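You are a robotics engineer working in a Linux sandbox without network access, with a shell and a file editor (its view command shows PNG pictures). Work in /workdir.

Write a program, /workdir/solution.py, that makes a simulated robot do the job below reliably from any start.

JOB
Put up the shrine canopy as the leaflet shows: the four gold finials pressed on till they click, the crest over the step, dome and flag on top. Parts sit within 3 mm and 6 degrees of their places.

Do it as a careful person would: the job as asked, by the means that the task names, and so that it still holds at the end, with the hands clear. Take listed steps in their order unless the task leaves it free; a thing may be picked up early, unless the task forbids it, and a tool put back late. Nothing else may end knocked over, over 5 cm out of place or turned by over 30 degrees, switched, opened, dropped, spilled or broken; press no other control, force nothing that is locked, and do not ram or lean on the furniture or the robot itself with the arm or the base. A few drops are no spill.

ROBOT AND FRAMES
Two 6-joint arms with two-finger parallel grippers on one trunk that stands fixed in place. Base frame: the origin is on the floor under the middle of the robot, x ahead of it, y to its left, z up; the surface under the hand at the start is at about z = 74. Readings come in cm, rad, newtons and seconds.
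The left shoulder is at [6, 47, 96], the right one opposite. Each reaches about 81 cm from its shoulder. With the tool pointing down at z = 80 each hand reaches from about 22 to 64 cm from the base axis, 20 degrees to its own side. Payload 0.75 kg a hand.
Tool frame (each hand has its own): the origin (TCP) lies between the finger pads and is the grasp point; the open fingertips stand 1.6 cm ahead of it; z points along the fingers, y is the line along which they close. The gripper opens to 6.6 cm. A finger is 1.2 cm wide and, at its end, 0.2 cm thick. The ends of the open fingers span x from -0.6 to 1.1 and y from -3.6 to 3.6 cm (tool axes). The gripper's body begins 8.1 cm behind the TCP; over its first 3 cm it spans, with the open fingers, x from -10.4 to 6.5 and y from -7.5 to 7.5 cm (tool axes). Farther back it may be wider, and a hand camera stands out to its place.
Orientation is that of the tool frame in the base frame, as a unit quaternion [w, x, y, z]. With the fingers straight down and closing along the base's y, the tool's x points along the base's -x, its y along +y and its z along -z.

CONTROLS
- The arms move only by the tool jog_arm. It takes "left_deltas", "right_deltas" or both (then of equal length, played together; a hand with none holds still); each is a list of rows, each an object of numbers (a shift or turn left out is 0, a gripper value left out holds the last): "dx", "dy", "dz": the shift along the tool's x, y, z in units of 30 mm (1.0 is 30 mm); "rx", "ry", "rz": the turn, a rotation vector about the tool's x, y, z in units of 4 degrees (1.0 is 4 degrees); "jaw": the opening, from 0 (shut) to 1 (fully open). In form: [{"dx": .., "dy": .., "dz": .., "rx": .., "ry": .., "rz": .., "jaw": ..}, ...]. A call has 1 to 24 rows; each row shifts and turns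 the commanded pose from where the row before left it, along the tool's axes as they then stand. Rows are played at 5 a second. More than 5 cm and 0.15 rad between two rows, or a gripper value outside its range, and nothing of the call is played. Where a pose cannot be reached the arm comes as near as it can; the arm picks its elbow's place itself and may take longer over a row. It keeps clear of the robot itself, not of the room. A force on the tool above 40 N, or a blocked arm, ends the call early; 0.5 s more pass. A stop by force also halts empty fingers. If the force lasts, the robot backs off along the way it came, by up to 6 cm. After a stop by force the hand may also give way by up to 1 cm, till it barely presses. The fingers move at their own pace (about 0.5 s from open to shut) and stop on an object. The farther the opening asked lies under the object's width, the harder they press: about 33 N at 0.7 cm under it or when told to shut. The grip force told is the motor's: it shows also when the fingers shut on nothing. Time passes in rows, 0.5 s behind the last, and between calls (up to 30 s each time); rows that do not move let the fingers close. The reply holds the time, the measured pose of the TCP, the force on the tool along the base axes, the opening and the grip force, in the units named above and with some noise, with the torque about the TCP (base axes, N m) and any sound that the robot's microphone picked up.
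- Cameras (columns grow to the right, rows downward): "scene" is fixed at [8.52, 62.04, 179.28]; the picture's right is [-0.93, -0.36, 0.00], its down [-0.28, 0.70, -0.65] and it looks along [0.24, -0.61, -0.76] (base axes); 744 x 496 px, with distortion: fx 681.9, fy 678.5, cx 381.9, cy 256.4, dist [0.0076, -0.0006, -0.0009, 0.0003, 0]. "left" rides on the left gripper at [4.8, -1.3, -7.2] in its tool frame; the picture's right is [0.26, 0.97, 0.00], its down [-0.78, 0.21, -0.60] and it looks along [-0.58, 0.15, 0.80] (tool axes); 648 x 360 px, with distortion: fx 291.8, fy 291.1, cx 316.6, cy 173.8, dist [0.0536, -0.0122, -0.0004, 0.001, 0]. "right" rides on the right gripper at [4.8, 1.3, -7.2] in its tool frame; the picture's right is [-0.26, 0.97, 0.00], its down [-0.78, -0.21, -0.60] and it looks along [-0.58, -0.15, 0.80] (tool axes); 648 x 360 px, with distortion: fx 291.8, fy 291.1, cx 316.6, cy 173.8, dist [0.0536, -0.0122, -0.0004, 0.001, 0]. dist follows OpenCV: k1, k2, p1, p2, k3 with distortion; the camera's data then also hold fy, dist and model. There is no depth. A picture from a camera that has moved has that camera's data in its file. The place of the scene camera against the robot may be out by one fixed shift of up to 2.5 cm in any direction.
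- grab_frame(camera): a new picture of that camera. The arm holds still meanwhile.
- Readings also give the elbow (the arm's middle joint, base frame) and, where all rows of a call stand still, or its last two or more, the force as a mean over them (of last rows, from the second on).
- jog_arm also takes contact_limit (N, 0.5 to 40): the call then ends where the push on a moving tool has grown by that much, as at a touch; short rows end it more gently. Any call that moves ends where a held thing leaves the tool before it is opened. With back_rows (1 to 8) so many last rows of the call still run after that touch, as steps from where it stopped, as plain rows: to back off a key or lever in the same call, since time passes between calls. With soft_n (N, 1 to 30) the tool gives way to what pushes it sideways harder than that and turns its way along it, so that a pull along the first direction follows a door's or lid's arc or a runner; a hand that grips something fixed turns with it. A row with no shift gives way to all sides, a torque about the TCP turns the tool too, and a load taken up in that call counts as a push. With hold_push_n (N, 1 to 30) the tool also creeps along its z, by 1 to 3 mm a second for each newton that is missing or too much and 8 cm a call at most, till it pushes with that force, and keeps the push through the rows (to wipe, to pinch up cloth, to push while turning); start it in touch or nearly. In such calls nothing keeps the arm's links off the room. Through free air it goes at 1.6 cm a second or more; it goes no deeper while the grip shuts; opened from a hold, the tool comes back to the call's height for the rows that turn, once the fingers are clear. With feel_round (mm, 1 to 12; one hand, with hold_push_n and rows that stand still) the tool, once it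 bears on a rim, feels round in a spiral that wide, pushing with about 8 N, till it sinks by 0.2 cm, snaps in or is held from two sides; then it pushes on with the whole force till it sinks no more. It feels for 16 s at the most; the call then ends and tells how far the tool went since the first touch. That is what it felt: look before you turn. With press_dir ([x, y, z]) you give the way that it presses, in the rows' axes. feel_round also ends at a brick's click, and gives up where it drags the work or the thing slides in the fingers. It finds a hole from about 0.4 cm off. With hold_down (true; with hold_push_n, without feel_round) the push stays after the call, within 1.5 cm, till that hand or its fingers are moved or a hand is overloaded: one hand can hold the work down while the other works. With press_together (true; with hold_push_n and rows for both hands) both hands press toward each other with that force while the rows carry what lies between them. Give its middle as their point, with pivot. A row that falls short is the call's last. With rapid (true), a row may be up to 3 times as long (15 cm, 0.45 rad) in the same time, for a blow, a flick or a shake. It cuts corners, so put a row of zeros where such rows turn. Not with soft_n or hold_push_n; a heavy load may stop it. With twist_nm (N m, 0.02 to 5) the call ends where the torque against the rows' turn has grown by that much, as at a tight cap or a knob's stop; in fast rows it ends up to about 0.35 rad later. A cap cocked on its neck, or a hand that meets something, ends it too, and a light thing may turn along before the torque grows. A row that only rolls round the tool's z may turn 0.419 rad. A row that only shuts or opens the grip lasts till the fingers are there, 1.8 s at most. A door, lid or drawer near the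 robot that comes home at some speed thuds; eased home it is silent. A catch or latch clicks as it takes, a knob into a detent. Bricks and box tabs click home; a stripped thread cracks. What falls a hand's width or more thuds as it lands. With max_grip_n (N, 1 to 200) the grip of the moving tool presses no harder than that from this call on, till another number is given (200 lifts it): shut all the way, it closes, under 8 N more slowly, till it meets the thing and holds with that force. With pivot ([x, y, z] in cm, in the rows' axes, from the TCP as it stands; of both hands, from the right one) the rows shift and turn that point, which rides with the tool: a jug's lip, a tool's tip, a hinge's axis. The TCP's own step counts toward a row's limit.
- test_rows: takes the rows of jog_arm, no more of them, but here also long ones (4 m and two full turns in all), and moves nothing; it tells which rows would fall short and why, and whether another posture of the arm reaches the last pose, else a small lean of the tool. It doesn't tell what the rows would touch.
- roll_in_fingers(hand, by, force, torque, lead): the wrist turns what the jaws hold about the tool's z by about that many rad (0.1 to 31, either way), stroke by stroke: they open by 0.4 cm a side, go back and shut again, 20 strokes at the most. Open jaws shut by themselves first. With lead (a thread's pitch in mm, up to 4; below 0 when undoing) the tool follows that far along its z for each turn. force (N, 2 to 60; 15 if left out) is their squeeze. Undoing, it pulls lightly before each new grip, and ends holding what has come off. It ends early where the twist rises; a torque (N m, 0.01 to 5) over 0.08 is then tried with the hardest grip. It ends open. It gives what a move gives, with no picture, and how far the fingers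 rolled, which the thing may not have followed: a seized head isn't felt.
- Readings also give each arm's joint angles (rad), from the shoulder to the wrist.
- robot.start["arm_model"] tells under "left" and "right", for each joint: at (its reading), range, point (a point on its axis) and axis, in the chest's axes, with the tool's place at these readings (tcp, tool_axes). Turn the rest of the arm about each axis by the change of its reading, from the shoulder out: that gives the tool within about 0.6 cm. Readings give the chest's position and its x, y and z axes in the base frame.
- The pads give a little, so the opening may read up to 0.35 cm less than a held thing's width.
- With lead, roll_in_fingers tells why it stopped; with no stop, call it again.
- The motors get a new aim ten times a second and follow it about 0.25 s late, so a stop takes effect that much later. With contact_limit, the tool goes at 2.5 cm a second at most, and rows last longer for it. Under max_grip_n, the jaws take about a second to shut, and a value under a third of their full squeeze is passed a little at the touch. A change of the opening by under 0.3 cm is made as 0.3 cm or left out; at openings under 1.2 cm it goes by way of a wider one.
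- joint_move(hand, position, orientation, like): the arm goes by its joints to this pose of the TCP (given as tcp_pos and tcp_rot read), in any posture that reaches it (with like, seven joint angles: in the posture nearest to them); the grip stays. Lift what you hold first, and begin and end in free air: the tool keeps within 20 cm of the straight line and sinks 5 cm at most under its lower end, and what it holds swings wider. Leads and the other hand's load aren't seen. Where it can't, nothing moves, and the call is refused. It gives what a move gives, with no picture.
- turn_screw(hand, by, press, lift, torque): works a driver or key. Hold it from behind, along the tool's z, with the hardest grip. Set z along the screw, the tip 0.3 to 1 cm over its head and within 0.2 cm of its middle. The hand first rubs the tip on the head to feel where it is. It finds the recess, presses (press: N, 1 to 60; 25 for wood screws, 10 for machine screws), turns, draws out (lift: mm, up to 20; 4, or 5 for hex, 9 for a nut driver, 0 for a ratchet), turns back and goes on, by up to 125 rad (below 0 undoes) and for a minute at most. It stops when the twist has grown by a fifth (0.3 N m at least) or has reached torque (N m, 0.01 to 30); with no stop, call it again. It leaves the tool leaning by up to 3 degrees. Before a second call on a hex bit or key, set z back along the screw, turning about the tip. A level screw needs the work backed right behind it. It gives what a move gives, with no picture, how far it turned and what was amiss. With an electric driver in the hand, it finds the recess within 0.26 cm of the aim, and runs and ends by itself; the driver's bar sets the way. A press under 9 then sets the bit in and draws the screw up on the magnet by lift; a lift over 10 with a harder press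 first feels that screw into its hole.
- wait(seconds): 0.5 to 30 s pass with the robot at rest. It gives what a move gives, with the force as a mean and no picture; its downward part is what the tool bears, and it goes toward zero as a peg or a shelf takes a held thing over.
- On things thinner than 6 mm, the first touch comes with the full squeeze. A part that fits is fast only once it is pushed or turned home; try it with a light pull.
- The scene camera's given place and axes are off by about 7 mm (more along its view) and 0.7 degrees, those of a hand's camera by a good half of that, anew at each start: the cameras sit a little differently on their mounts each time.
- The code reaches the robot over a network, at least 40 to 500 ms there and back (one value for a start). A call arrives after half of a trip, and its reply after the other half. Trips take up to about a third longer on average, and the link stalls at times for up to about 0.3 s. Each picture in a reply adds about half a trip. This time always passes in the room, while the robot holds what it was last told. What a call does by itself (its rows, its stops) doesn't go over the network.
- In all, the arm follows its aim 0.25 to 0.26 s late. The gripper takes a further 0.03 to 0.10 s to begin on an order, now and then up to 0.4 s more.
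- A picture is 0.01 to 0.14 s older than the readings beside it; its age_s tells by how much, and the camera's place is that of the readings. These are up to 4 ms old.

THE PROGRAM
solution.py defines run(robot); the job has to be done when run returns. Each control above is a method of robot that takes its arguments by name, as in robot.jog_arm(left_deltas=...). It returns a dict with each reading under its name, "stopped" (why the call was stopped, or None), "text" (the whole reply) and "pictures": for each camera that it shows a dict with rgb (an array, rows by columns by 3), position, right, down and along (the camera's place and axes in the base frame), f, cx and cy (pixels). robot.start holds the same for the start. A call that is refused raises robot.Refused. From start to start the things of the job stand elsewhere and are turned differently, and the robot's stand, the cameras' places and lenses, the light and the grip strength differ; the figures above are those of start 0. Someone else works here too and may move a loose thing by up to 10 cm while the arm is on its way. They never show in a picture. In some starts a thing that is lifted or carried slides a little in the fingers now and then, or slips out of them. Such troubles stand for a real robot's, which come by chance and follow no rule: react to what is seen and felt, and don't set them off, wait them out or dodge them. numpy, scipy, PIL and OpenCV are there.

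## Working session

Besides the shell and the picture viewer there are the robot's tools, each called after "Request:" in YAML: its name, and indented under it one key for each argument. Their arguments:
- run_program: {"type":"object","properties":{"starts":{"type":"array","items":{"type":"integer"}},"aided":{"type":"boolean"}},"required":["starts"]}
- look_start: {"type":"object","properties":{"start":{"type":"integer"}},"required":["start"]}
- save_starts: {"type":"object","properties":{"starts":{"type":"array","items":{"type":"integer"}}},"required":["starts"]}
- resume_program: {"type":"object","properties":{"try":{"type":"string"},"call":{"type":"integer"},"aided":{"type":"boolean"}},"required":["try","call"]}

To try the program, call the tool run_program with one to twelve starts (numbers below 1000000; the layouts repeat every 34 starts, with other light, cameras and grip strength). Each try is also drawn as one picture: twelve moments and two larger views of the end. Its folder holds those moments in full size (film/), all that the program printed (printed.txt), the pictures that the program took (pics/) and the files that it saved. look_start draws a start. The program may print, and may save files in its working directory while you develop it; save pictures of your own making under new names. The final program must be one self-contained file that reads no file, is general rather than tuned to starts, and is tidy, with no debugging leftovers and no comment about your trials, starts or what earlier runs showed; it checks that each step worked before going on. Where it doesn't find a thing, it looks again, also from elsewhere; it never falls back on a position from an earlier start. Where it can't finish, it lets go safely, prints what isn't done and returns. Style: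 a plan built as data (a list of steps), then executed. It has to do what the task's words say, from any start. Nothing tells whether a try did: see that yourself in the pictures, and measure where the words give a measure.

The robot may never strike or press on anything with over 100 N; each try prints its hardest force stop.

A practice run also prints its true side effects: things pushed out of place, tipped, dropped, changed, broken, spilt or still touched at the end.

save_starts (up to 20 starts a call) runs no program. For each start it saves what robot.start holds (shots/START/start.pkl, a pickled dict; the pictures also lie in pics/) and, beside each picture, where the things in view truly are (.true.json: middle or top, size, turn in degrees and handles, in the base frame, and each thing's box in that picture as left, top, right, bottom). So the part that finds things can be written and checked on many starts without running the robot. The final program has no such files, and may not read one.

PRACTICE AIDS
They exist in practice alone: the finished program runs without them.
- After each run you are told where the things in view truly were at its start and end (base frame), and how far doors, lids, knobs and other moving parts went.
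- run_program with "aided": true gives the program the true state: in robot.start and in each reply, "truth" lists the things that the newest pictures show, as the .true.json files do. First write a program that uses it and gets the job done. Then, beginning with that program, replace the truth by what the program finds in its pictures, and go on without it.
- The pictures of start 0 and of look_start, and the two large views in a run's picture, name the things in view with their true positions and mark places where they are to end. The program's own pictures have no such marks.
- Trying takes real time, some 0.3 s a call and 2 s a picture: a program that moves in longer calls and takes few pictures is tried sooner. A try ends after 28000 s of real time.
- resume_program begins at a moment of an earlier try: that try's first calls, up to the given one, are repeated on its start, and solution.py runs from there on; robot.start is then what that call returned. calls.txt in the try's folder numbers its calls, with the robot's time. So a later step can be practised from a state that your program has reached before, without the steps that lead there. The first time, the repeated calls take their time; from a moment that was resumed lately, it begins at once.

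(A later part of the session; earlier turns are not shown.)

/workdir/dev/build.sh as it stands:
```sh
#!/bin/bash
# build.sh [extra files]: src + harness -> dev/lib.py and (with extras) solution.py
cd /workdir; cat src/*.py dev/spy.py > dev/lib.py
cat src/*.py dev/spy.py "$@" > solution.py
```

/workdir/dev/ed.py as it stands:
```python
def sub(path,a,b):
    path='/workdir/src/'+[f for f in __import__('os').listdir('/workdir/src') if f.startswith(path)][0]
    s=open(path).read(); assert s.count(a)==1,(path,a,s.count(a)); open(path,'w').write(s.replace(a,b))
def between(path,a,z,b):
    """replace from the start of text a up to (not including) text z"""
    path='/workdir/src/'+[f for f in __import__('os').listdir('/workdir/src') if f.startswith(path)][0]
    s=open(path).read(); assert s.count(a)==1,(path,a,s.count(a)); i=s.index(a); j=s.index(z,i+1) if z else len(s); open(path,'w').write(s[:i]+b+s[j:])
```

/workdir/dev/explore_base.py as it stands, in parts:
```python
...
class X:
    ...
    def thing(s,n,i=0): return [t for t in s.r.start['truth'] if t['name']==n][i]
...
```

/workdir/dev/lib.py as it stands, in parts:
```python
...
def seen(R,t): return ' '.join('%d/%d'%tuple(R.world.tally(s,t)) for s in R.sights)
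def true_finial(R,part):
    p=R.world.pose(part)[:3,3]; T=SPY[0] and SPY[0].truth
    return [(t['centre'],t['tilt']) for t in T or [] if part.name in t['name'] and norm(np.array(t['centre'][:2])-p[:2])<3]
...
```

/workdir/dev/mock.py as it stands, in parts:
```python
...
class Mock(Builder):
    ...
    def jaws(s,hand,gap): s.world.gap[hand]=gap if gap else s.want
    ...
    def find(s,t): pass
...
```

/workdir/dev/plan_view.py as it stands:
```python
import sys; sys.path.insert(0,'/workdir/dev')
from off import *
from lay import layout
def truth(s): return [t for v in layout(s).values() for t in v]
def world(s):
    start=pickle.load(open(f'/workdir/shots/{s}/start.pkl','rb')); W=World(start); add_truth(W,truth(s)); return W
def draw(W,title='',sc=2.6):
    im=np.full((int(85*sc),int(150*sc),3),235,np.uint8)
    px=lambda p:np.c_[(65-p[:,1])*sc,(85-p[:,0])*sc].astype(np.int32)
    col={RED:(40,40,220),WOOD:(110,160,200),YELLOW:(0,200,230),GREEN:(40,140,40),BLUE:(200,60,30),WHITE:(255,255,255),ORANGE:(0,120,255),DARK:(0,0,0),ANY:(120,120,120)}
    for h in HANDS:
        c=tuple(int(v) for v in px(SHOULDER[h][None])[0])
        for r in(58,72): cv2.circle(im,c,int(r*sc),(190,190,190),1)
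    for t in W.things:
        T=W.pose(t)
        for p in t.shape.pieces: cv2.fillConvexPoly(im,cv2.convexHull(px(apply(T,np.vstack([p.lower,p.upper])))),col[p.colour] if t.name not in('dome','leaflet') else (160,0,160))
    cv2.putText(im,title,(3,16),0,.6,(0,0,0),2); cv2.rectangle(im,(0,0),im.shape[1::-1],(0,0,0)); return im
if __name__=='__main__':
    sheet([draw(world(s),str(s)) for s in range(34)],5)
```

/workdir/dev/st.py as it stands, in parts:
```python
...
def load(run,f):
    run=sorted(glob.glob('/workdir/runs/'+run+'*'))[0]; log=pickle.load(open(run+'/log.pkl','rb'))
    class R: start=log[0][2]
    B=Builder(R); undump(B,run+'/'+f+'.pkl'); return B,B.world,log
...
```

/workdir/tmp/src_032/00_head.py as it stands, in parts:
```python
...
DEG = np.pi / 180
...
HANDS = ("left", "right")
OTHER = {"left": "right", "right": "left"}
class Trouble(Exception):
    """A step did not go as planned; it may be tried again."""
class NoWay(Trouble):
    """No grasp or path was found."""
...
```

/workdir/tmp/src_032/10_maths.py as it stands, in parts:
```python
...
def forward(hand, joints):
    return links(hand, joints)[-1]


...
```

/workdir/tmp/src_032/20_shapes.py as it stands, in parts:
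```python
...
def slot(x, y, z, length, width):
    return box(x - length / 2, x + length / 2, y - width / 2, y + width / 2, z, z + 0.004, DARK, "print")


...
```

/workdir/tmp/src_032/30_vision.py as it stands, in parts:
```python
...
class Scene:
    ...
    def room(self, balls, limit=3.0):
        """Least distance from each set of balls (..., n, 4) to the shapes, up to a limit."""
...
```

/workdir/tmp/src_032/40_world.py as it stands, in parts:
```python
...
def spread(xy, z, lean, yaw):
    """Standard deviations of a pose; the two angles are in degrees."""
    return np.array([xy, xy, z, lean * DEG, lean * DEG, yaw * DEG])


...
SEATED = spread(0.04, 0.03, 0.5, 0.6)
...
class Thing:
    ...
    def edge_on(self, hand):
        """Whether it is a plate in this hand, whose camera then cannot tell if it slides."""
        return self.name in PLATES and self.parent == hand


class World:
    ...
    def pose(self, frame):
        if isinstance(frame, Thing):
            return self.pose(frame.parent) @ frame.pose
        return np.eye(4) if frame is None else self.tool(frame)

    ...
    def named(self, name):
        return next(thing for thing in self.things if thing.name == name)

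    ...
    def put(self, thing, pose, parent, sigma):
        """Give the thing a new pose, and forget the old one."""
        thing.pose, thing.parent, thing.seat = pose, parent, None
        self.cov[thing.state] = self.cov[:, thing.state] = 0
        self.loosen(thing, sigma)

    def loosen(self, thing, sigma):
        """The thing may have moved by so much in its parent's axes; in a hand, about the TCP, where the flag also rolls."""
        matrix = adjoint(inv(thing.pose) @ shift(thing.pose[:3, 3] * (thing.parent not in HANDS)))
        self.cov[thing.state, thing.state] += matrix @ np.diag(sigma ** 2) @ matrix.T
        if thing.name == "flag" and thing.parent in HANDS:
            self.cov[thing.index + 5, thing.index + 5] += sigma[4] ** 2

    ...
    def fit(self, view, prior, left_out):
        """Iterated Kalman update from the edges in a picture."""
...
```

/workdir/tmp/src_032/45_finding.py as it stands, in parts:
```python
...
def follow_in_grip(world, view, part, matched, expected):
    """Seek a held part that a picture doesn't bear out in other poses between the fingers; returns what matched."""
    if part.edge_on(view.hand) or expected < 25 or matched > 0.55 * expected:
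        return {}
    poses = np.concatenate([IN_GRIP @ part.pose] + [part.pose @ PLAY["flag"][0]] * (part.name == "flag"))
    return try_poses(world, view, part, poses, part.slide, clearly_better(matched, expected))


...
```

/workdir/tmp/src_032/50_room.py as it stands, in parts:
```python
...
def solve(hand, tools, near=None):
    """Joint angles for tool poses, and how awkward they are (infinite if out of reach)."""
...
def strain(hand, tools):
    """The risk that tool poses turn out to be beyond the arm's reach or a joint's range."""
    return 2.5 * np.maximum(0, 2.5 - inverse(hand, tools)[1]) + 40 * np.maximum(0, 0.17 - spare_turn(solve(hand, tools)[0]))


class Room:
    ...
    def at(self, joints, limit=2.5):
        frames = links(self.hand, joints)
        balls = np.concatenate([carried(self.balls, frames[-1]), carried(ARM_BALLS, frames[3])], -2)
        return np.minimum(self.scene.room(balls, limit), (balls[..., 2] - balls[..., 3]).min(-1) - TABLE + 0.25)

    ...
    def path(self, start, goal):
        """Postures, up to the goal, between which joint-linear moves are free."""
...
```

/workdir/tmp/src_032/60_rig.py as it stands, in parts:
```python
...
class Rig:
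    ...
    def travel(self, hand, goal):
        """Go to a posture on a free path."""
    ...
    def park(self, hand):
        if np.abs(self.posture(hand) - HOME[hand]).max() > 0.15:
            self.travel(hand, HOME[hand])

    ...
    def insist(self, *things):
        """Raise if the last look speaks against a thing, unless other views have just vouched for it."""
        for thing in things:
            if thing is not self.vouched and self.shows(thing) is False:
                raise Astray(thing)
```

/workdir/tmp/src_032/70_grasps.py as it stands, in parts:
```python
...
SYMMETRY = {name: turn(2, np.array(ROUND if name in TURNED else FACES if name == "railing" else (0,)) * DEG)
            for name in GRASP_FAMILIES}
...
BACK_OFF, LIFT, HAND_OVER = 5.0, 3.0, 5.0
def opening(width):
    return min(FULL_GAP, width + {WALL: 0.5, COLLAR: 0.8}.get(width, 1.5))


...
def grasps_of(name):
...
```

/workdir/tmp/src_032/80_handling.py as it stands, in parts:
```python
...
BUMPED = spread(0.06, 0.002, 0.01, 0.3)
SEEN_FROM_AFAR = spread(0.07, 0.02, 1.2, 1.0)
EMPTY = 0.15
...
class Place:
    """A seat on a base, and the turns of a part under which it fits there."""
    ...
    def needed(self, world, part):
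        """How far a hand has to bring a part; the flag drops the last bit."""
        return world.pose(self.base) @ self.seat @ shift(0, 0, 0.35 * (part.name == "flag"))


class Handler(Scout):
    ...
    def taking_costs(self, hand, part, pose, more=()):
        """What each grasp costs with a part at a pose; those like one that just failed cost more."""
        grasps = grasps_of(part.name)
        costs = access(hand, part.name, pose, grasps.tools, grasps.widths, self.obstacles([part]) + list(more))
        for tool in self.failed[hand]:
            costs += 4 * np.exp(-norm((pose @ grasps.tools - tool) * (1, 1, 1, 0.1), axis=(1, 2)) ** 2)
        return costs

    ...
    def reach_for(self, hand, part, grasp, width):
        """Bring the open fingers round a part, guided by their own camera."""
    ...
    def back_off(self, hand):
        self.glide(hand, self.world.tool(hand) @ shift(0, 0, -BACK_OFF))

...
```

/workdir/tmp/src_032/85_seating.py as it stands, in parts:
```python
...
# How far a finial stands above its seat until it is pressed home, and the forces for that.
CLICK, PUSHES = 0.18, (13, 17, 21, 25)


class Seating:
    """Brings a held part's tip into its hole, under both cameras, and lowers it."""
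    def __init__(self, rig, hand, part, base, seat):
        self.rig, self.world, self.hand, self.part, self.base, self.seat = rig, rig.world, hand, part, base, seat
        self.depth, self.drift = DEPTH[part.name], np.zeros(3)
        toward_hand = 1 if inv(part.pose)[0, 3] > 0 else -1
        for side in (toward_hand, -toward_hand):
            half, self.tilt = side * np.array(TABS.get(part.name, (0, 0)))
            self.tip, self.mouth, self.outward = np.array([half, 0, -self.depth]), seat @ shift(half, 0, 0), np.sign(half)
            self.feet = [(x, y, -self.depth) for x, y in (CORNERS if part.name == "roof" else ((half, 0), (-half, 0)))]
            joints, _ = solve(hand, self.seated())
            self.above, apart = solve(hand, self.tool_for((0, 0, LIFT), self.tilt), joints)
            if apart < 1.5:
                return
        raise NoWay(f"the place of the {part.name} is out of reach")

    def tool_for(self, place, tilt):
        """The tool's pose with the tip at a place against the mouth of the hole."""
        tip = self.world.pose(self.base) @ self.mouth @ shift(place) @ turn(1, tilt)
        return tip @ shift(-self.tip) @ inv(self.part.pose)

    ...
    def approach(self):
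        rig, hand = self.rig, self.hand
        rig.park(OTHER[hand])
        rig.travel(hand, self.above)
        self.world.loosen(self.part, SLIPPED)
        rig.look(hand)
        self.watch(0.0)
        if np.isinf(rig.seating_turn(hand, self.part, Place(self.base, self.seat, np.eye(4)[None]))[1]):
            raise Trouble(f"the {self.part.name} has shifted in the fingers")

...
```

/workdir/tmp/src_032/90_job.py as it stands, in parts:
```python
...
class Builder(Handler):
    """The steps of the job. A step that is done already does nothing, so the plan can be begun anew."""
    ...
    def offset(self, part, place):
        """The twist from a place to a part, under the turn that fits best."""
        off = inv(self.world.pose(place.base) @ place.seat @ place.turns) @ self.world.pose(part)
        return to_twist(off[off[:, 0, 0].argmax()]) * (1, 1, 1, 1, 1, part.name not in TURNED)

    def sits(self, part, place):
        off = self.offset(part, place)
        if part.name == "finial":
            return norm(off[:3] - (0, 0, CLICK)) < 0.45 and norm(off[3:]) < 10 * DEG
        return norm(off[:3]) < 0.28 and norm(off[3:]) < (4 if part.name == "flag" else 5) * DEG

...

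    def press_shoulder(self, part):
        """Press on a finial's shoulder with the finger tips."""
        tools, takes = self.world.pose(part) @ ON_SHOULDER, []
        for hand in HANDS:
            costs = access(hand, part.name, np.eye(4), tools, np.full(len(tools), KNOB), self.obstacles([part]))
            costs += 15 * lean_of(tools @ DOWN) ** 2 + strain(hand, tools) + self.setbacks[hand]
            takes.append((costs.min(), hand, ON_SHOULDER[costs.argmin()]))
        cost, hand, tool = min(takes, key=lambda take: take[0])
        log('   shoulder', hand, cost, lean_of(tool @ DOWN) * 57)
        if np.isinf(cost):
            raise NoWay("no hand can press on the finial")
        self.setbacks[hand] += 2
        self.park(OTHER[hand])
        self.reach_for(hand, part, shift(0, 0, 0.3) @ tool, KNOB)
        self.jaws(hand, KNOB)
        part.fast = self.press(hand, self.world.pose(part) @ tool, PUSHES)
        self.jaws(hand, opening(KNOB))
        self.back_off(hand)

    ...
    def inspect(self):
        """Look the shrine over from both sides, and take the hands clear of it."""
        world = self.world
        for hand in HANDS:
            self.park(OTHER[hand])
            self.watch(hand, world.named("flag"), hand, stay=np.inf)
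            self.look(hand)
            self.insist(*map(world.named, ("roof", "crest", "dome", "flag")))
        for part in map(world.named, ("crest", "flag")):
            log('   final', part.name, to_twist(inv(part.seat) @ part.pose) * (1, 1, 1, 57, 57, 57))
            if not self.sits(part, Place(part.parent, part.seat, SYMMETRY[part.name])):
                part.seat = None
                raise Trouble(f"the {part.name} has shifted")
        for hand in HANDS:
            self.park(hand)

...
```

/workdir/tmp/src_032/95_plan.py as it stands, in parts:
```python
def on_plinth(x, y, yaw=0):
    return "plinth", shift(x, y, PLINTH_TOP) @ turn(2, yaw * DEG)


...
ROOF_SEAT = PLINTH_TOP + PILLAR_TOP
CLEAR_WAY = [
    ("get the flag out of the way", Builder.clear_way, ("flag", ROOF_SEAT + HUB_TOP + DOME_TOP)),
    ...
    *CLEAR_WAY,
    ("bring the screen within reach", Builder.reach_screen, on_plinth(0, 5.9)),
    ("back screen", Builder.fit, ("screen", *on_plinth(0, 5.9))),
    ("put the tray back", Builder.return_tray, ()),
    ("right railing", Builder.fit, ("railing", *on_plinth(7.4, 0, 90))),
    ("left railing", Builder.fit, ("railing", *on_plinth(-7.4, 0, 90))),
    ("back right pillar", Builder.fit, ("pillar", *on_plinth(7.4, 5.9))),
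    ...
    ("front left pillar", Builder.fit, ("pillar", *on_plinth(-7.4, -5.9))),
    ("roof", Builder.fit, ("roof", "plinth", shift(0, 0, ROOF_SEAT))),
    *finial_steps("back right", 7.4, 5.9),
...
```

```bash
cd /workdir && cat dev/spy.py; cat dev/sum.py; sed -n 1,60p src/10_maths.py
```

```text
# ---- development harness (never part of the final program)
import pickle, time, os, traceback, sys
np.set_printoptions(precision=2, suppress=True, linewidth=200)
LOGF=[None]; SPY=[None]; STEPS=set()
def log(*a):
    if LOGF[0]: print('%4d'%(len(SPY[0].log)-1),*a,file=LOGF[0],flush=True)
class Spy:
    def __init__(s, robot):
        s.r = robot; s.start = robot.start; s.Refused = robot.Refused; s.log = [('start', {}, robot.start)]; s.last = robot.start; s.snaps=[]; s.truth=robot.start.get('truth')
    def __getattr__(s, name):
        def call(**k):
            try: rep = getattr(s.r, name)(**k)
            except s.Refused as e:
                s.log.append((name, k, {'refused': str(e)})); log('REFUSED', name, e); raise
            slim = dict(rep); slim['pictures'] = {c: {a: b for a, b in p.items() if a != 'rgb'} for c, p in rep.get('pictures', {}).items()}
            s.log.append((name, k, slim)); s.truth=rep.get('truth')
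            if 'clock' in rep:
                s.last = rep
                if tail(rep): log('TEXT', name, tail(rep)[:260])
            return rep
        return call
def tail(rep): return ' | '.join(l for l in rep['text'].split('\n') if not l.startswith(('left_', 'right_', 'chest', 'clock')) and 'joints allow' not in l and not l.startswith('stops so far') and ' mean' not in l[:40])
def seen(R,t): return ' '.join('%d/%d'%tuple(R.world.tally(s,t)) for s in R.sights)
def true_finial(R,part):
    p=R.world.pose(part)[:3,3]; T=SPY[0] and SPY[0].truth
    return [(t['centre'],t['tilt']) for t in T or [] if part.name in t['name'] and norm(np.array(t['centre'][:2])-p[:2])<3]
def true_near(goal):
    T=SPY[0] and SPY[0].truth
    return [(t['centre'],t['tilt']) for t in T or [] if 'finial' in t['name'] and norm(np.array(t['centre'][:2])-goal[:2,3])<4]
def log_step(R,at):
    if at not in STEPS and SPY[0]:
        STEPS.add(at); W=R.world
        log('==',PLAN[at][0],'t',SPY[0].last.get('clock'),'cpu %.0f'%time.process_time())
        if at==1: log([(n,W.named(n).pose[:3,3],round(np.degrees(heading(W.named(n).pose[:,0])))) for n in KIT])
        if LOGF[0]: dump(R,'state_%d.pkl'%at)
def log_trouble(R):
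    tb=traceback.extract_tb(sys.exc_info()[2]); log('!! TROUBLE',sys.exc_info()[1],'|',' '.join(f.name for f in tb[1:]))
    if LOGF[0]: dump(R,'trouble_%d.pkl'%(len(SPY[0].log)-1))
def dump(R,path):
    W=R.world; ix=lambda p:W.things.index(p) if isinstance(p,Thing) else p
    pickle.dump(dict(joints=W.joints,gap=W.gap,errors=W.errors,measured_at=W.measured_at,cov=W.cov.astype(np.float32),things=[(t.pose,ix(t.parent),t.seat) for t in W.things],
        rig={k:v for k,v in R.__dict__.items() if k in('aim','backdrop','visited','width','drawn','surveyed','tray_home','setbacks')}),open(path,'wb'))
def undump(R,path):
    d=pickle.load(open(path,'rb')); W=R.world
    for k in('joints','gap','errors','measured_at'): setattr(W,k,d[k])
    W.cov=d['cov'].astype(float)
    seats=[a[2] for _,_,a in PLAN if len(a)==3]
    for t,(p,par,seat) in zip(W.things,d['things']): t.pose,t.parent,t.seat=p,W.things[par] if isinstance(par,int) else par,None if seat is None else min(seats,key=lambda s:norm(s-seat))
    R.__dict__.update(d['rig'])
_update=World.update
def _recorded(W,view):
    out=_update(W,view); r=SPY[0]
    if r: r.snaps.append(dict(call=len(r.log)-1,hand=view.hand,joints=dict(W.joints),gap=dict(W.gap),errors={h:e.copy() for h,e in W.errors.items()},measured_at=dict(W.measured_at),things=[(t.name,W.pose(t),out.get(t,(0,0))) for t in W.things]))
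    return out
World.update=_recorded
_run=run
def run(robot):
    r=SPY[0]=Spy(robot); LOGF[0]=open('log.txt','w')
    try: _run(r)
    except Exception: traceback.print_exc(); log(traceback.format_exc())
    finally:
        log('END t',r.last.get('clock'),'cpu %.0f'%time.process_time()); pickle.dump(r.log,open('log.pkl','wb')); pickle.dump(r.snaps,open('snaps.pkl','wb'))
"""sum.py run: troubles and final truth check of each start of a run"""
import sys,glob,pickle,numpy as np,re
def check(T):
    g=lambda n:[t for t in T if t['name']==n]; p=g('canopy plinth')[0]; a=np.radians(p['yaw']); R=np.array([[np.cos(a),-np.sin(a)],[np.sin(a),np.cos(a)]])
    loc=lambda t:np.r_[R.T@(np.array(t['centre'][:2])-p['centre'][:2])-(0,.9),t['centre'][2]]
    C=[(x,y) for x in(-7.4,7.4) for y in(-5.9,5.9)]; bad=[]
    want=[('pillar',(x,y,83.2)) for x,y in C]+[('gold finial',(x,y,91.7)) for x,y in C]+[('back screen',(0,5.9,81.5)),('side railing',(7.4,0,78)),('side railing',(-7.4,0,78)),('canopy roof',(0,0,90.7)),('crest',(0,-6.8,91.6)),('dome',(0,0,94.3)),('saffron flag',(1.35,0,99.4))]
    for n,w in want:
        ts=g(n)
        if not ts: bad.append(n+'?'); continue
        t=min(ts,key=lambda t:np.linalg.norm(loc(t)-w)); d=loc(t)-w
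        if np.linalg.norm(d)>.27 or t['tilt']>3 or ('finial' in n and d[2]>.05): bad.append('%s%s'%(n.split()[-1],np.round(d,1)))
    f=g('saffron flag'); return bad,(f[0]['yaw']-p['yaw']) if f else None
for r in sorted(glob.glob('/workdir/runs/%s*'%sys.argv[1])):
    L=open(r+'/log.txt').read().split('\n'); step=''
    try:
        P=pickle.load(open(r+'/log.pkl','rb')); T=[rep['truth'] for _,_,rep in P if rep.get('truth')]
        res=check(T[-1]) if T else 'unaided'
    except Exception as e: res=repr(e)
    print('##',r.split('/')[-1],L[-2].strip()[:40],'bad,flagyaw',res)
    last=None
    for l in L:
        if '==' in l: step=l.split('==')[1].split(' t ')[0]
        if 'TROUBLE' in l or ('TEXT' in l and 'snap' not in l) or 'Error' in l:
            s=l.replace('!! TROUBLE ','').replace('fit bring ','')[:170]
            if s[5:]!=last: print('  ',s,'@'+step)
            last=s[5:]
# ---------------------------------------------------------------- poses and kinematics

def turn(axis, angle):
    """Pose(s) turned about a coordinate axis (0, 1, 2 for x, y, z)."""
    angle = np.asarray(angle, float)
    i, j = (axis + 1) % 3, (axis + 2) % 3
    pose = np.tile(np.eye(4), angle.shape + (1, 1))
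    pose[..., i, i] = pose[..., j, j] = np.cos(angle)
    pose[..., j, i] = np.sin(angle)
    pose[..., i, j] = -np.sin(angle)
    return pose


def shift(x, y=None, z=None):
    """Pose(s) shifted by a vector, or by three coordinates."""
    vector = np.asarray(x, float) if y is None else np.stack(np.broadcast_arrays(x, y, z), -1)
    pose = np.tile(np.eye(4), vector.shape[:-1] + (1, 1))
    pose[..., :3, 3] = vector
    return pose


def from_twist(twist):
    pose = shift(twist[:3])
    pose[:3, :3] = Rotation.from_rotvec(twist[3:]).as_matrix()
    return pose


def to_twist(pose):
    return np.r_[pose[:3, 3], Rotation.from_matrix(pose[:3, :3]).as_rotvec()]


def apply(pose, points):
    """Points (n, 3) moved by a pose, or by each of a stack of poses."""
    return np.asarray(points) @ pose[..., :3, :3].swapaxes(-1, -2) + pose[..., None, :3, 3]


def adjoint(pose):
    """Maps a twist in the pose's own frame to the same twist in the outer frame."""
    rot, out = pose[:3, :3], np.zeros((6, 6))
    out[:3, :3] = out[3:, 3:] = rot
    out[:3, 3:] = np.cross(pose[:3, 3], rot.T).T
    return out


def unit(vector):
    return vector / (norm(vector, axis=-1, keepdims=True) + 1e-12)


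def wrap(angle):
    return (angle + np.pi) % (2 * np.pi) - np.pi


def heading(vector):
    return np.arctan2(vector[..., 1], vector[..., 0])


def lean_of(pose):
    return np.arccos(np.clip(pose[..., 2, 2], -1, 1))
```

```bash
cd /workdir && for f in 032_start40 032_start55 031_start12 032_start52 031_start25 031_start28 031_start2 031_start29; do echo "## $f"; grep -B2 -A3 "followed" runs/$f/log.txt | cut -c1-170; done
```

```text
## 032_start40
 796       close 0 1 [-0.    0.06 -0.03] [-4.8, -4.9, 5.2]
 808    tip [-0.1   0.14  2.94] rot [0.28 0.24 0.02] [-6.0, -9.3, -3.8] 77/85 52/88 108/113 260/304 [([37.1, 0.4, 98.4], 1)]
 811    followed dome [35 77] [52 77]
 811    tip [ 0.49 -0.02  1.22] rot [-1.44 -4.19 -1.31] [12.7, 18.6, 4.0] 67/77 52/77 143/154 257/289 [([37.0, 0.1, 96.5], 2)]
 817    tip [-0.41 -0.13  0.07] rot [-2.95 -3.03 -0.18] [9.1, 12.0, 16.9] 55/72 39/65 157/167 236/292 [([36.8, 0.8, 95.5], 5)]
 821    tip [-0.14  0.07  1.16] rot [-0.4   0.8  -0.12] [9.8, 17.9, 3.6] 64/80 40/76 130/144 237/297 [([37.1, 0.3, 96.6], 2)]
## 032_start55
 722       close 0 0 [-0.01  0.02  1.88] [-7.5, -6.3, -0.5]
 723       close 0 1 [-0.06 -0.03 -0.01] [-7.4, -5.4, 4.3]
 736    followed dome [36 84] [65 94]
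 736    tip [0.12 0.   2.84] rot [-1.82  0.99  0.86] [-6.1, -9.0, -2.6] 58/81 65/94 84/103 233/289 [([35.0, 0.3, 98.3], 1)]
 739    tip [-0.04  0.09  1.11] rot [ 1.01 -0.19 -0.67] [10.4, 16.8, 3.5] 44/73 49/79 119/149 238/303 [([35.0, 0.1, 96.6], 1)]
 745    tip [-0.01  0.   -0.86] rot [ 1.14  0.44 -1.01] [3.2, 2.4, 5.0] 41/79 40/61 142/186 225/314 [([35.1, 0.1, 94.6], 1)]
## 031_start12
 987    tip [-0.69  0.05  1.14] rot [-0.64  9.22  0.55] [7.7, 7.4, 3.0] 7/25 32/50 63/112 47/62 [([39.5, -13.9, 93.6], 13)]
 993    tip [-0.8   0.1  -0.07] rot [0.41 6.75 0.56] [4.9, 3.4, 14.8] 13/26 21/29 53/98 46/61 [([39.6, -13.8, 92.7], 6)]
 997    followed crest [26 54] [38 48]
 997    tip [0.05 0.02 1.51] rot [-2.33  4.18  0.37] [11.6, 10.3, 0.1] 12/27 38/48 63/104 46/63 [([39.7, -14.6, 94.0], 8)]
1002    tip [-0.64  0.1  -0.08] rot [-0.41  5.58  0.26] [3.1, 4.0, 14.3] 8/18 26/29 57/99 36/64 [([39.8, -13.9, 92.7], 6)]
1007    tip [-0.61  0.22  1.81] rot [-0.58  5.45  0.23] [1.9, 1.2, -6.0] 9/26 28/53 77/121 41/52 [([39.9, -13.9, 94.6], 6)]
--
1051    confirm crest [True, True]
1063 REFUSED joint_move it found no way there; nothing moved
1069    followed crest [24 55] [36 52]
1069    tip [0.31 0.16 3.7 ] rot [0.26 6.09 1.45] [-3.0, -3.9, 1.5] 18/26 36/52 108/157 47/61 [([39.7, -14.8, 96.1], 10)]
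1072    tip [-0.37 -0.01  1.18] rot [-0.42  8.79  0.23] [2.5, 1.1, 5.3] 5/24 36/53 85/132 45/68 [([39.6, -14.3, 93.7], 13)]
1077    tip [-0.6  -0.01 -0.44] rot [-0.4  13.38 -0.05] [0.1, 0.8, 8.8] 4/21 24/29 49/103 30/62 [([39.6, -14.2, 92.5], 13)]
## 032_start52
 389    tip [-0.04 -0.05 -0.43] rot [ 0.3  -6.63 -0.56] [3.2, -3.1, 2.7] 4/14 40/54 128/152 93/102 [([32.6, 7.4, 79.3], 6)]
 392    tip [ 0.05 -0.02 -0.46] rot [-0.35 -0.59 -0.3 ] [0.6, 1.3, -7.5] 6/9 30/47 112/127 95/105 [([32.9, 7.5, 78.9], 1)]
 395    followed railing [24 48] [29 31]
 395    tip [ 1.55 -0.03 -1.31] rot [-0.18  0.29  0.11] [-2.5, 10.7, 2.2] 4/10 29/31 107/117 93/100 [([32.9, 7.5, 78.1], 1)]
 400    seated [ 0.05  0.03  0.04  0.6  -0.33  0.7 ] 36/44 48/60 [([33.0, 7.5, 78.0], 0)]
 408    confirm railing [True, True]
## 031_start25
 246    tip [ 0.18 -0.07  3.13] rot [ 0.65 -7.85 -0.63] [-2.5, 11.7, 2.0] 13/18 34/56 165/189 93/133 [([36.8, -6.4, 82.7], 5)]
 249    tip [0.2  0.01 1.12] rot [ 0.36 -6.92  0.02] [-0.6, -2.9, 4.7] 15/20 47/64 90/103 80/124 [([36.8, -6.3, 80.7], 4)]
 255    followed railing [16 45] [34 38]
 255    tip [-0.6   0.65 -0.57] rot [ 8.12 12.16  4.62] [-6.2, 18.6, 5.0] 6/8 34/38 65/68 68/104 [([37.0, -6.4, 79.1], 4)]
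 258    tip [ 0.3   0.75 -0.9 ] rot [  2.03 -11.08  -0.05] [3.5, -11.2, -9.2] 2/17 32/52 102/129 82/126 [([36.9, -6.4, 79.3], 17)]
 261    tip [ 0.62  0.76 -0.61] rot [ 0.36 -4.58  0.14] [-1.0, 4.7, -4.4] 3/10 41/51 76/106 78/113 [([37.5, -6.9, 79.3], 10)]
--
 556    tip [-0.08  0.01  3.11] rot [ 0.48  0.01 -0.13] [4.6, 4.0, -2.0] 55/71 25/29 67/73 63/83 [([43.2, -24.2, 95.8], 0)]
 559    tip [-0.11  0.1   1.17] rot [ 0.2  -0.02 -0.04] [1.0, 1.8, 4.6] 59/74 28/34 33/43 65/85 [([43.2, -24.2, 93.8], 0)]
 564    followed finial [11 27] [28 32]
 564    tip [ 0.07 -0.17 -0.41] rot [-5.9  -2.52  0.7 ] [1.1, 1.1, 8.0] 56/70 28/32 26/33 61/79 [([43.3, -24.2, 92.3], 0)]
 567    tip [-0.09  0.3  -0.66] rot [ 6.34  1.94 -0.39] [9.7, 6.5, -0.3] 67/80 20/27 33/39 62/79 [([43.3, -24.2, 92.0], 7)]
 570    tip [-0.02  0.02 -0.83] rot [ 0.19  0.3  -0.22] [-8.3, -5.8, -1.2] 61/75 16/24 16/22 61/78 [([43.3, -24.2, 91.9], 1)]
## 031_start28
 326       close 0 0 [0.07 0.02 2.09] [1.7, -1.9, 4.8]
 327       close 0 1 [-0.03 -0.07  0.02] [1.7, -1.5, 3.5]
 339    followed railing [30 70] [49 68]
 339    tip [-0.04 -0.08  3.2 ] rot [-1.58 -7.32 -0.28] [-3.3, 6.3, 0.6] 21/27 49/68 22/72 166/198 [([33.8, 4.6, 82.9], 7)]
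 342    tip [ 0.43 -0.01  0.98] rot [-0.12 -6.99  0.22] [3.8, -3.8, 2.1] 14/27 42/74 30/59 156/179 [([33.4, 4.6, 80.7], 7)]
 347    tip [ 0.33 -0.05 -0.56] rot [ 0.31 -7.28  0.02] [1.2, -2.0, 4.4] 13/17 41/66 36/47 117/144 [([33.5, 4.7, 79.2], 7)]
## 031_start2
 701       close 0 0 [-0.03 -0.04  2.08] [0.4, -0.6, 5.3]
 702       close 0 1 [-0.04  0.06  0.07] [3.2, -0.4, 4.5]
 715    followed crest [21 40] [33 43]
 715    tip [0.36 0.26 3.44] rot [-2.56  5.57  4.14] [-4.1, -5.8, -0.2] 18/19 33/43 109/147 134/180 [([35.3, 0.3, 95.9], 8)]
 718    tip [-0.21  0.06  1.05] rot [-0.04  9.    0.24] [12.3, 13.9, -0.3] 4/19 25/41 71/116 125/171 [([35.1, 0.7, 93.7], 11)]
 723    tip [-0.51  0.06 -0.52] rot [-0.51 10.77 -0.03] [2.8, 1.6, 7.3] 4/16 21/29 63/100 112/159 [([35.1, 0.9, 92.4], 11)]
--
 753    tip [-0.07  0.   -0.63] rot [-0.65  8.96  0.1 ] [9.6, 14.5, 9.3] 0/9 18/24 55/90 104/148 [([34.8, 0.3, 92.3], 10)]
 756    tip [ 0.08 -0.   -0.12] rot [ 0.58  1.1  -0.06] [-8.0, -12.4, 0.2] 1/11 16/21 53/95 109/155 [([34.8, 0.7, 92.5], 4)]
 762    followed crest [25 47] [38 50]
 762    tip [-0.06 -0.05  1.89] rot [ 0.14  0.15 -0.14] [2.7, 2.5, -5.1] 5/19 38/50 72/119 61/70 [([34.8, 0.8, 94.4], 4)]
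 765    followed crest [26 48] [39 48]
 765    tip [-0.13  0.12  1.34] rot [-0.55  7.67  1.02] [10.3, 15.8, -0.4] 8/21 39/48 88/133 55/66 [([34.9, 0.6, 93.8], 11)]
 771    tip [-0.41  0.13 -0.23] rot [0.03 8.22 0.94] [2.4, 1.9, 8.6] 4/14 24/35 64/96 37/56 [([34.9, 0.9, 92.4], 11)]
 774    tip [-0.54  0.14 -0.46] rot [ 0.32 10.29  0.64] [5.6, 7.4, 10.8] 2/13 21/29 59/95 33/61 [([34.9, 1.1, 92.3], 11)]
## 031_start29
 791       close 0 0 [-0.01 -0.13  1.9 ] [-0.1, -1.2, 3.6]
 792       close 0 1 [-0.07 -0.02  0.05] [2.7, 0.0, 4.8]
 804    followed crest [23 50] [35 45]
 804    tip [0.45 0.23 3.53] rot [-2.67  6.48  3.61] [-6.1, -7.0, -0.2] 18/23 35/45 156/202 103/145 [([40.8, -0.9, 96.0], 8)]
 807    tip [-0.37  0.07  1.  ] rot [-1.04  9.1   0.34] [12.5, 14.8, -0.8] 5/25 30/49 94/152 92/129 [([40.7, -0.2, 93.6], 11)]
 812    tip [-0.39  0.01 -0.51] rot [-1.08 10.67 -0.01] [0.0, 0.3, 5.9] 1/16 23/30 80/119 82/111 [([40.6, -0.2, 92.4], 11)]
```

```bash
cd /workdir && cat dev/st.py; sed -n 85,193p src/20_shapes.py; cat dev/mock.py | head -120
```

```text
"""load(run, file) -> a Builder in the state of a dump"""
import sys; sys.path.insert(0,'/workdir/dev')
from off import *
import lib
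def load(run,f):
    run=sorted(glob.glob('/workdir/runs/'+run+'*'))[0]; log=pickle.load(open(run+'/log.pkl','rb'))
    class R: start=log[0][2]
    B=Builder(R); undump(B,run+'/'+f+'.pkl'); return B,B.world,log
def truth_at(log,call,name):
    for n,k,rep in log[call::-1]:
        T=[t for t in rep.get('truth') or [] if name in t['name']]
        if T: return [(t['centre'],t['tilt'],t['yaw']) for t in T]

    def __init__(self, pieces):
        self.pieces = pieces
        self.corners = np.vstack([np.vstack([p.lower, p.upper]) for p in pieces])
        self.colours = np.array([p.colour for p in pieces])
        self.solid = np.array([p.kind != "print" for p in pieces])
        self.planes = np.array([planes_of(p.lower, p.upper) for p in pieces])
        self.hulls = np.array([planes_of(*p.hull()) for p in pieces])
        self.balls = np.array([ball_round(np.vstack(p.hull())) for p in pieces])
        self.middle, self.radius = ball_round(self.corners)[:3], ball_round(self.corners)[3]
        marks, spacing = [np.zeros((0, 9))], min(0.4, self.radius / 14)
        for k, piece in enumerate(pieces):
            a, b, n = piece.lower, piece.upper, len(piece.lower)
            along_a, along_b = np.roll(a, -1, 0) - a, np.roll(b, -1, 0) - b
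            edges = [(b[i], along_b[i], i, n + 1, 0) for i in range(n) if piece.kind != "blank"]
            if piece.kind in ("flat", "round"):
                edges += [(a[i], along_a[i], i, n, 0) for i in range(n)]
                edges += [(a[i], b[i] - a[i], i, (i - 1) % n, piece.kind == "round") for i in range(n)]
            for start, along, one, two, smooth in edges:
                count = int(np.clip(norm(along) / spacing, 1, 30))
                points = start + np.outer((np.arange(count) + 0.5) / count, along)
                rest = [*unit(along), k * (SIDES + 2) + one, k * (SIDES + 2) + two, smooth]
                marks.append(np.c_[points, np.tile(rest, (count, 1))])
        marks = np.vstack(marks)
        self.points, self.tangents = marks[:, :3], marks[:, 3:6]
        self.faces, self.smooth = marks[:, 6:8].astype(int), marks[:, 8] > 0


# Parts have their origin where they seat, x to the right, y to the back and z up.
CORNERS = [(-7.4, 5.9), (7.4, 5.9), (-7.4, -5.9), (7.4, -5.9)]
TRAY_TOP, PLINTH_TOP, PILLAR_TOP, ROOF_TOP, HUB_TOP, DOME_TOP = 2.0, 2.8, 12.2, 1.0, 3.4, 5.0
UPRIGHT = turn(0, 90 * DEG)
DOME_HOLE = (-8, -9.5)

SHAPES = {name: Shape(pieces) for name, pieces in {
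    "plinth": box(-9.5, 9.5, -8, 8, 0, PLINTH_TOP - 0.01, ANY)
    + box(-9.5, 9.5, -8, 8, PLINTH_TOP - 0.01, PLINTH_TOP, RED)
    + box(-3.5, 3.5, -9.8, -8, 0, 1.4, YELLOW)
    + [p for x, y in CORNERS for p in spot(x, y, PLINTH_TOP, 0.64)]
    + slot(0, 5.9, PLINTH_TOP, 10.08, 0.68)
    + slot(-7.4, 0, PLINTH_TOP, 0.68, 6.48) + slot(7.4, 0, PLINTH_TOP, 0.68, 6.48)
    + [Piece(ring(3.2, PLINTH_TOP), ring(3.2, PLINTH_TOP + 0.004), ANY, "blank")],
    "roof": box(-9.5, 9.5, -8, 8, 0, ROOF_TOP - 0.01, ANY)
    + box(-9.5, 9.5, -8, 8, ROOF_TOP - 0.01, ROOF_TOP, RED)
    + lathe((3.4, ROOF_TOP), (3.4, 1.13, GREEN), (2.6, 1.52, GREEN), (2.6, HUB_TOP, YELLOW))
    + [p for x, y in CORNERS for p in spot(x, y, ROOF_TOP, 0.44)]
    + slot(0, -6.8, ROOF_TOP, 4.08, 0.68) + spot(0, 0, HUB_TOP, 0.84),
    "screen": plate(mirrored([(6, 0)] + [(6 * np.cos(a), 8.2 + 2.6 * np.sin(a))
                                         for a in np.arange(5) * 18 * DEG] + [(0, 10.8)]), BLUE)
    + plate(mirrored([(5, -1.4), (5, 0)]), BLUE)
    + [Piece(*(apply(shift(0, y, 5.4) @ UPRIGHT, ring(3.9, 0)) for y in (-0.3, -0.304)), ANY, "blank")]
    + moved(spot(0, 0, 0.305, 0.48, RED), shift(0, 0, 5.4) @ UPRIGHT),
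    "railing": plate(mirrored([(4.4, 2.66), (4.4, 3.8)]), WHITE) + plate(mirrored([(4.4, 0), (4.4, 0.74)]), WHITE)
    + plate(mirrored([(3.2, -1.4), (3.2, 0)]), WHITE) + plate(mirrored([(4.15, 0.74), (4.15, 2.66)]), ANY, 0.25, "blank"),
    "crest": plate(mirrored([(4.2, 0), (4.2, 1.0), (3.2, 2.0), (2.2, 2.1)]), YELLOW)
    + plate(mirrored([(2.2, 2.1), (1.3, 3.3), (0, 4.2)]), YELLOW) + plate(mirrored([(2, -1), (2, 0)]), YELLOW),
    "pillar": lathe((0.45, -1.4), (0.6, -1.25, GREEN), (0.6, 0, GREEN), (1.1, 0, GREEN), (1.1, 1.15, GREEN),
                    (0.8, 1.5, YELLOW), (1.04, 1.8, YELLOW), (1.08, 2.25, RED), (0.78, 3.45, RED),
                    (0.97, 3.68, YELLOW), (0.83, 3.98, YELLOW), (0.83, 9.78, GREEN), (0.99, 10.05, YELLOW),
                    (0.76, 10.4, YELLOW), (0.95, 11.0, RED), (1.1, 11.4, GREEN), (1.1, PILLAR_TOP, GREEN),
                    (0.4, PILLAR_TOP, YELLOW), (0.4, 14.0, YELLOW), (0.2, 14.2, YELLOW)),
    "finial": lathe((0.93, 0), (0.93, 0.24, GOLD), (0.78, 0.5, GOLD), (0.98, 0.8, GOLD), (1.04, 1.8, GOLD),
                    (0.48, 2.29, YELLOW), (0.67, 2.59, GOLD), (0.08, 3.42, YELLOW)),
    "dome": lathe((0.65, -1.2), (0.8, -1.05, YELLOW), (0.8, 0, YELLOW), (2.25, 0, YELLOW), (2.25, 0.28, YELLOW),
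                  (2.64, 0.9, WHITE), (2.78, 1.7, WHITE), (2.57, 2.6, WHITE), (1.99, 3.4, WHITE), (1.19, 4.0, WHITE),
                  (0.75, 4.4, YELLOW), (0.9, 4.75, YELLOW), (0.8, DOME_TOP, YELLOW)) + spot(0, 0, DOME_TOP, 0.29),
    "flag": lathe((0.15, -1.4), (0.25, -1.3, YELLOW), (0.25, 0, YELLOW), (0.61, 0, ORANGE), (0.61, 1.3, ORANGE),
                  (0.22, 1.6, ORANGE), (0.22, 5.39, YELLOW))
    + plate([(0.2, 2.58), (3.3, 2.6), (1.75, 3.67), (0.2, 3.75)], ORANGE, 0.04)
    + plate([(0.2, 3.75), (1.75, 3.67), (2.95, 3.97), (0.2, 5.23)], ORANGE, 0.04),
    "parts tray": box(-12, 12, -14, 14, 0, TRAY_TOP, WOOD),
    "roof tray": box(-12, 12, -14, 14, 0, TRAY_TOP, WOOD)
    + spot(*DOME_HOLE, TRAY_TOP, 0.84) + spot(-2, -9.5, TRAY_TOP, 0.29),
}.items()}

TURNED, PLATES = ("pillar", "finial", "dome"), ("screen", "railing", "crest")

# The things that stand loose on the table, and where the other parts come in the two trays.
KIT = {
    "parts tray": [("screen", 0, 11)] + [("railing", x, -3.5) for x in (-6, 6)]
    + [(name, x, y) for name, y in (("pillar", 4), ("finial", -10.5)) for x in (-8.4, -2.8, 2.8, 8.4)],
    "roof tray": [("roof", 0, 5), ("crest", 6.6, -9.5)],
    "plinth": [], "dome": [], "flag": [],
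}
BOARDS = ("parts tray", "roof tray", "plinth")
SCREEN_SLOT = shift(*KIT["parts tray"][0][1:], TRAY_TOP)

# Room to keep clear of: the leaning leaflet, the finished shrine, and the table before it is known.
BACKDROP = Shape(moved(box(0, 10, -90, 90, 0, 34, ANY, "blank"), turn(1, 28 * DEG)))
SHRINE = Shape(box(-9.5, 9.5, -9.8, 8, 0, 20, ANY, "blank"))
UNKNOWN = Shape(box(20, 80, -80, 60, TABLE, TABLE + 17, ANY, "blank"))

# The gripper in the tool frame; the finger is the one at +y, with the jaws shut.
FINGER = ([Piece(square(-0.6, 0.65, 0, 0.25, 1.6), square(-3.1, 2.3, 0.1, 2.65, -4.5), ROBOT, "blank")]
          + box(-3.1, 2.5, 0.1, 2.65, -7.5, -4.5, ROBOT, "blank"))
FINGERS = [Shape(FINGER), Shape(moved(FINGER, np.diag([1.0, -1.0, 1.0, 1.0])))]
PALM = Shape([p for sides in ((-3.3, 1.8, -7.5, 7.5, -10, -7.5), (-10.4, -3.3, -2.3, 2.3, -14, -9.3),
                              (-3.8, 3.4, -3.2, 3.2, -23, -10), (1.8, 6.5, -2.6, 2.6, -9.3, -6.8))
              for p in box(*sides, ROBOT, "blank")])
ARM = Shape(box(-2.6, 2.6, -2.6, 2.6, -FOREARM, 0, ROBOT, "blank"))


def arm_shapes(frames, gap):
    """Fingers, palm and forearm, placed by the frames of an arm's joints and tool."""
    tool = frames[-1]
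    return [(FINGERS[0], tool @ shift(0, gap / 2, 0)), (FINGERS[1], tool @ shift(0, -gap / 2, 0)), (PALM, tool),
            (ARM, frames[3])]


"""mock.py starts...: plays the plan without physics or pictures"""
import sys; sys.path.insert(0,'/workdir/dev')
from plan_view import *
import lib
NOISE=float(os.environ.get('NOISE',1))
def lying_dome(W,s):
    d=[t for t in truth(s) if t['name']=='dome']
    if d and d[0]['tilt']>20:
        d=d[0]; poses,_=list(resting_poses('dome'))[1]
        W.put(W.named('dome'),shift(d['centre'][0],d['centre'][1],TABLE)@turn(2,d['yaw']*DEG)@poses[0],None,SEATED)
    f=[t for t in truth(s) if t['name']=='saffron flag']
    if W.named('flag').lost:
        c=f[0]['centre'] if f else (W.trays_x(),-60,0); W.put(W.named('flag'),shift(c[0],c[1],75.4),None,SEATED)
class Mock(Builder):
    def __init__(s,n):
        s.rng=np.random.default_rng(n); var,n=divmod(n,100)
        class R: start=pickle.load(open(f'/workdir/shots/{n}/start.pkl','rb'))
        super().__init__(R); add_truth(s.world,truth(n)); lying_dome(s.world,n); s.surveyed=True; s.notes=[]; W=s.world
        f=W.named('flag')
        if var%2 and lean_of(f.pose)>1: c=shift(1.35,0,2.05); f.pose=f.pose@c@turn(2,np.pi)@inv(c)
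        s.backdrop=shift(max(W.trays_x()+17,*(W.named(k).pose[0,3]+8 for k in('flag','dome'))),0,TABLE); s.moves=0
        for h in HANDS: W.joints[h]=HOME[h]; s.aim[h]=HOME[h]
    def call(s,*a,**k): pass
    def aims(s,hand,P): return [(p,p) for p in P]
    def swing(s,hand,aim): s.aim[hand]=s.world.joints[hand]=aim; s.moves+=1
    def play(s,hand,aims,pause=1): s.aim[hand]=s.world.joints[hand]=aims[-1]
    def relax(s,hand): pass
    def push_on(s,hand): return 0
    def jaws(s,hand,gap): s.world.gap[hand]=gap if gap else s.want
    def grip(s,hand,part,grasp,width):
        s.want=width-.1; n=s.rng.normal(size=6)*(.1,0,.1,0,1.5*DEG,0)*NOISE; return from_twist(n)@super().grip(hand,part,grasp,width)
    def press(s,hand,goal,pushes):
        s.glide(hand,goal); ok=bool(s.held(hand))!=bool(os.environ.get('SH')); s.snaps+=ok; return ok
    def look(s,*h): s.sights=[{}]
    def shows(s,t,e=0): return True
    def find(s,t): pass
    def watch(s,*a,**k):
        if not os.environ.get('FAST'): super().watch(*a,**k)
    def pick(s,hand,part,lean,index): s.notes.append('%s%s%d'%(part.name[:2],hand[0].upper(),np.degrees(lean_of(grasps_of(part.name).tools[index]@DOWN)).round())); super().pick(hand,part,lean,index)
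    def hand_over(s,*a):
        r=super().hand_over(*a); s.notes.append('>' if r else 'x'); return r
    def draw(s,b,*a): s.notes.append('DRAW-'+b.name[:2]); super().draw(b,*a)
    def set_down(s,*a): s.notes.append('DOWN'); super().set_down(*a)
if os.environ.get('V'): lib.log=lambda *a:any(k in str(a[0]) for k in os.environ['V'].split(',')) and print(*a)
if __name__=='__main__':
  for n in map(int,sys.argv[1:]):
    M=Mock(n); t0=time.process_time(); lib.Builder=lambda r:M; lib.print=lambda *a:(lambda t:t in M.notes or M.notes.append(t))('[%s]'%' '.join(a).replace('no grasp leads from the','nograsp').replace('to its place','')[:60])
    try: lib._run(None)
    except Exception: traceback.print_exc()
    print(n,'cpu %.0f'%(time.process_time()-t0),M.moves,' '.join(M.notes).replace('[The shrine canopy is up.]','OK')[:600],flush=True)
```

```bash
cd /workdir && cat > tmp/e1.py <<'EOF'
import sys; sys.path.insert(0,'/workdir/dev')
from ed import *
sub('45','''    if part.edge_on(view.hand) or expected < 25 or matched > 0.55 * expected:
''','''    if part.edge_on(view.hand) or expected < 25 or matched > (0.55 if part.name == "flag" else 0.34) * expected:
''')
sub('85','''CLICK, PUSHES = 0.18, (13, 17, 21, 25)
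''','''CLICK, PUSHES = 0.18, (13, 17, 21, 25)
# Where a tip can wait, against the mouth of its hole, until the cameras have found it.
WAITING = np.array([(x, y, LIFT + z) for z, x, y in product((0, 2), (0, -1.2, 1.2), (0, -1.2, 1.2))])
''')
sub('85','''            self.above, apart = solve(hand, self.tool_for((0, 0, LIFT), self.tilt), joints)
            if apart < 1.5:
                return
''','''            self.waiting, apart = solve(hand, self.tool_for(WAITING, self.tilt), joints)
            if apart[0] < 1.5:
                self.detours = np.where(apart < 1.5, norm(WAITING - WAITING[0], axis=1), np.inf)
                return
''')
sub('85','''        rig.travel(hand, self.above)
''','''        costs = 0.15 * self.detours + 0.3 * strain(hand, forward(hand, self.waiting)) - rig.room(hand).at(self.waiting, 1.6)
        log('   waiting', WAITING[costs.argmin()], rig.room(hand).at(self.waiting, 1.6)[[0, costs.argmin()]])
        rig.travel(hand, self.waiting[costs.argmin()])
''')
sub('90','''    def press_shoulder(self, part):
''','''    def set_upright(self, part, place):
        """Pinch a plate that leans in its slot."""
        world, grasps, span = self.world, grasps_of(part.name), 2.2
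        costs = {hand: grasps.costs + self.taking_costs(hand, part, place.needed(world, part)) for hand in HANDS}
        hand = min(HANDS, key=lambda hand: costs[hand].min())
        log('   upright', hand, costs[hand].min())
        if np.isinf(costs[hand].min()):
            raise NoWay(f"no hand can set the {part.name} upright")
        self.park(OTHER[hand])
        self.reach_for(hand, place.base, place.seat @ grasps.tools[costs[hand].argmin()], span)
        self.jaws(hand, 0)
        self.jaws(hand, opening(span))
        world.put(part, place.seat, place.base, SEATED)
        self.back_off(hand)

    def check_plate(self, name, base, seat):
        """Before the roof goes on, look again at a plate that a pillar may have knocked, and put it right."""
        world, place = self.world, Place(self.world.named(base), seat, SYMMETRY[name])
        if world.named("roof").parent is not world.named("roof tray"):
            return
        for _ in range(4):
            part = next(thing for thing in world.things if thing.seat is seat)
            world.loosen(part, KNOCKED)
            self.find(part)
            off = self.offset(part, place)
            log('   checked', name, off * (1, 1, 1, 57, 57, 57), seen(self, part), true_finial(self, part))
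            if name == "screen" and norm(off[:3]) < 0.35 and abs(off[3]) > 2.2 * DEG:
                self.set_upright(part, place)
            elif self.sits(part, place):
                return self.fit(name, base, seat)
            part.seat = None
            self.fit(name, base, seat)
        raise Trouble(f"the {name} stays askew")

    def press_shoulder(self, part):
''')
sub('80','''SEEN_FROM_AFAR =''','''KNOCKED = spread(0.05, 0.1, 3, 1)
SEEN_FROM_AFAR =''')
sub('95','''CLEAR_WAY = [''','''BACK, RIGHT, LEFT = on_plinth(0, 5.9), on_plinth(7.4, 0, 90), on_plinth(-7.4, 0, 90)
CLEAR_WAY = [''')
sub('95','''Builder.reach_screen, on_plinth(0, 5.9))''','''Builder.reach_screen, BACK)''')
sub('95','''("screen", *on_plinth(0, 5.9))''','''("screen", *BACK)''')
sub('95','''("railing", *on_plinth(7.4, 0, 90))''','''("railing", *RIGHT)''')
sub('95','''("railing", *on_plinth(-7.4, 0, 90))''','''("railing", *LEFT)''')
sub('95','''    ("roof", Builder.fit''','''    ("check the right railing", Builder.check_plate, ("railing", *RIGHT)),
    ("check the left railing", Builder.check_plate, ("railing", *LEFT)),
    ("check the back screen", Builder.check_plate, ("screen", *BACK)),
    ("roof", Builder.fit''')
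sub('90','''self.insist(*map(world.named, ("roof", "crest", "dome", "flag")))''','''self.insist(*map(world.named, ("plinth", "roof", "crest", "dome", "flag")))''')
EOF
python3 tmp/e1.py && bash dev/build.sh && cat > tmp/t1.py <<'EOF'
import sys; sys.path.insert(0,'/workdir/dev')
from st import *
for run in ('032_start38','032_start44','032_start34','032_start52'):
    B,W,log=load(run,'state_15')
    for t in W.things:
        if t.name in('railing','screen'):
            g=grasps_of(t.name)
            print(run,t.name,t.parent.name,[ (h,round((g.costs+B.taking_costs(h,t,W.pose(t))).min(),1)) for h in HANDS])
EOF
python3 tmp/t1.py; FAST=1 V=waiting OMP_NUM_THREADS=1 python3 dev/mock.py 4
```

```text
032_start38 screen plinth [('left', np.float64(9.6)), ('right', np.float64(2.6))]
032_start38 railing plinth [('left', np.float64(inf)), ('right', np.float64(inf))]
032_start38 railing plinth [('left', np.float64(inf)), ('right', np.float64(inf))]
032_start44 screen plinth [('left', np.float64(11.6)), ('right', np.float64(inf))]
032_start44 railing plinth [('left', np.float64(inf)), ('right', np.float64(inf))]
032_start44 railing plinth [('left', np.float64(inf)), ('right', np.float64(inf))]
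032_start34 screen plinth [('left', np.float64(inf)), ('right', np.float64(0.1))]
032_start34 railing plinth [('left', np.float64(inf)), ('right', np.float64(inf))]
032_start34 railing plinth [('left', np.float64(inf)), ('right', np.float64(inf))]
032_start52 screen plinth [('left', np.float64(0.4)), ('right', np.float64(0.4))]
032_start52 railing plinth [('left', np.float64(inf)), ('right', np.float64(inf))]
032_start52 railing plinth [('left', np.float64(inf)), ('right', np.float64(inf))]
   waiting [0. 0. 3.] [1.6 1.6]
   waiting [0. 0. 3.] [1.6 1.6]
   waiting [-1.2  0.   3. ] [1.4 1.6]
   waiting [ 0.  -1.2  3. ] [1.4 1.6]
   waiting [-1.2  1.2  3. ] [0.13 1.32]
   waiting [-1.2  0.   5. ] [0.05 1.08]
   waiting [ 1.2 -1.2  3. ] [0.3 1.6]
   waiting [ 1.2 -1.2  3. ] [0.3 1.6]
   waiting [0. 0. 3.] [1.6 1.6]
   waiting [0. 0. 3.] [1.6 1.6]
   waiting [0. 0. 3.] [1.6 1.6]
   waiting [0. 0. 3.] [1.6 1.6]
   waiting [0. 0. 3.] [1.6 1.6]
   waiting [0. 0. 3.] [1.6 1.6]
   waiting [ 1.2 -1.2  3. ] [1.6 1.6]
   waiting [0. 0. 3.] [1.6 1.6]
4 cpu 61 85 doR0 DRAW-pl flR135 DOWN scL15 raL45 raL16 piL45 piL15 piL30 piL15 roR15 fiL45 fiL30 fiL15 fiL0 crR15 doR15 flR105 > OK
```

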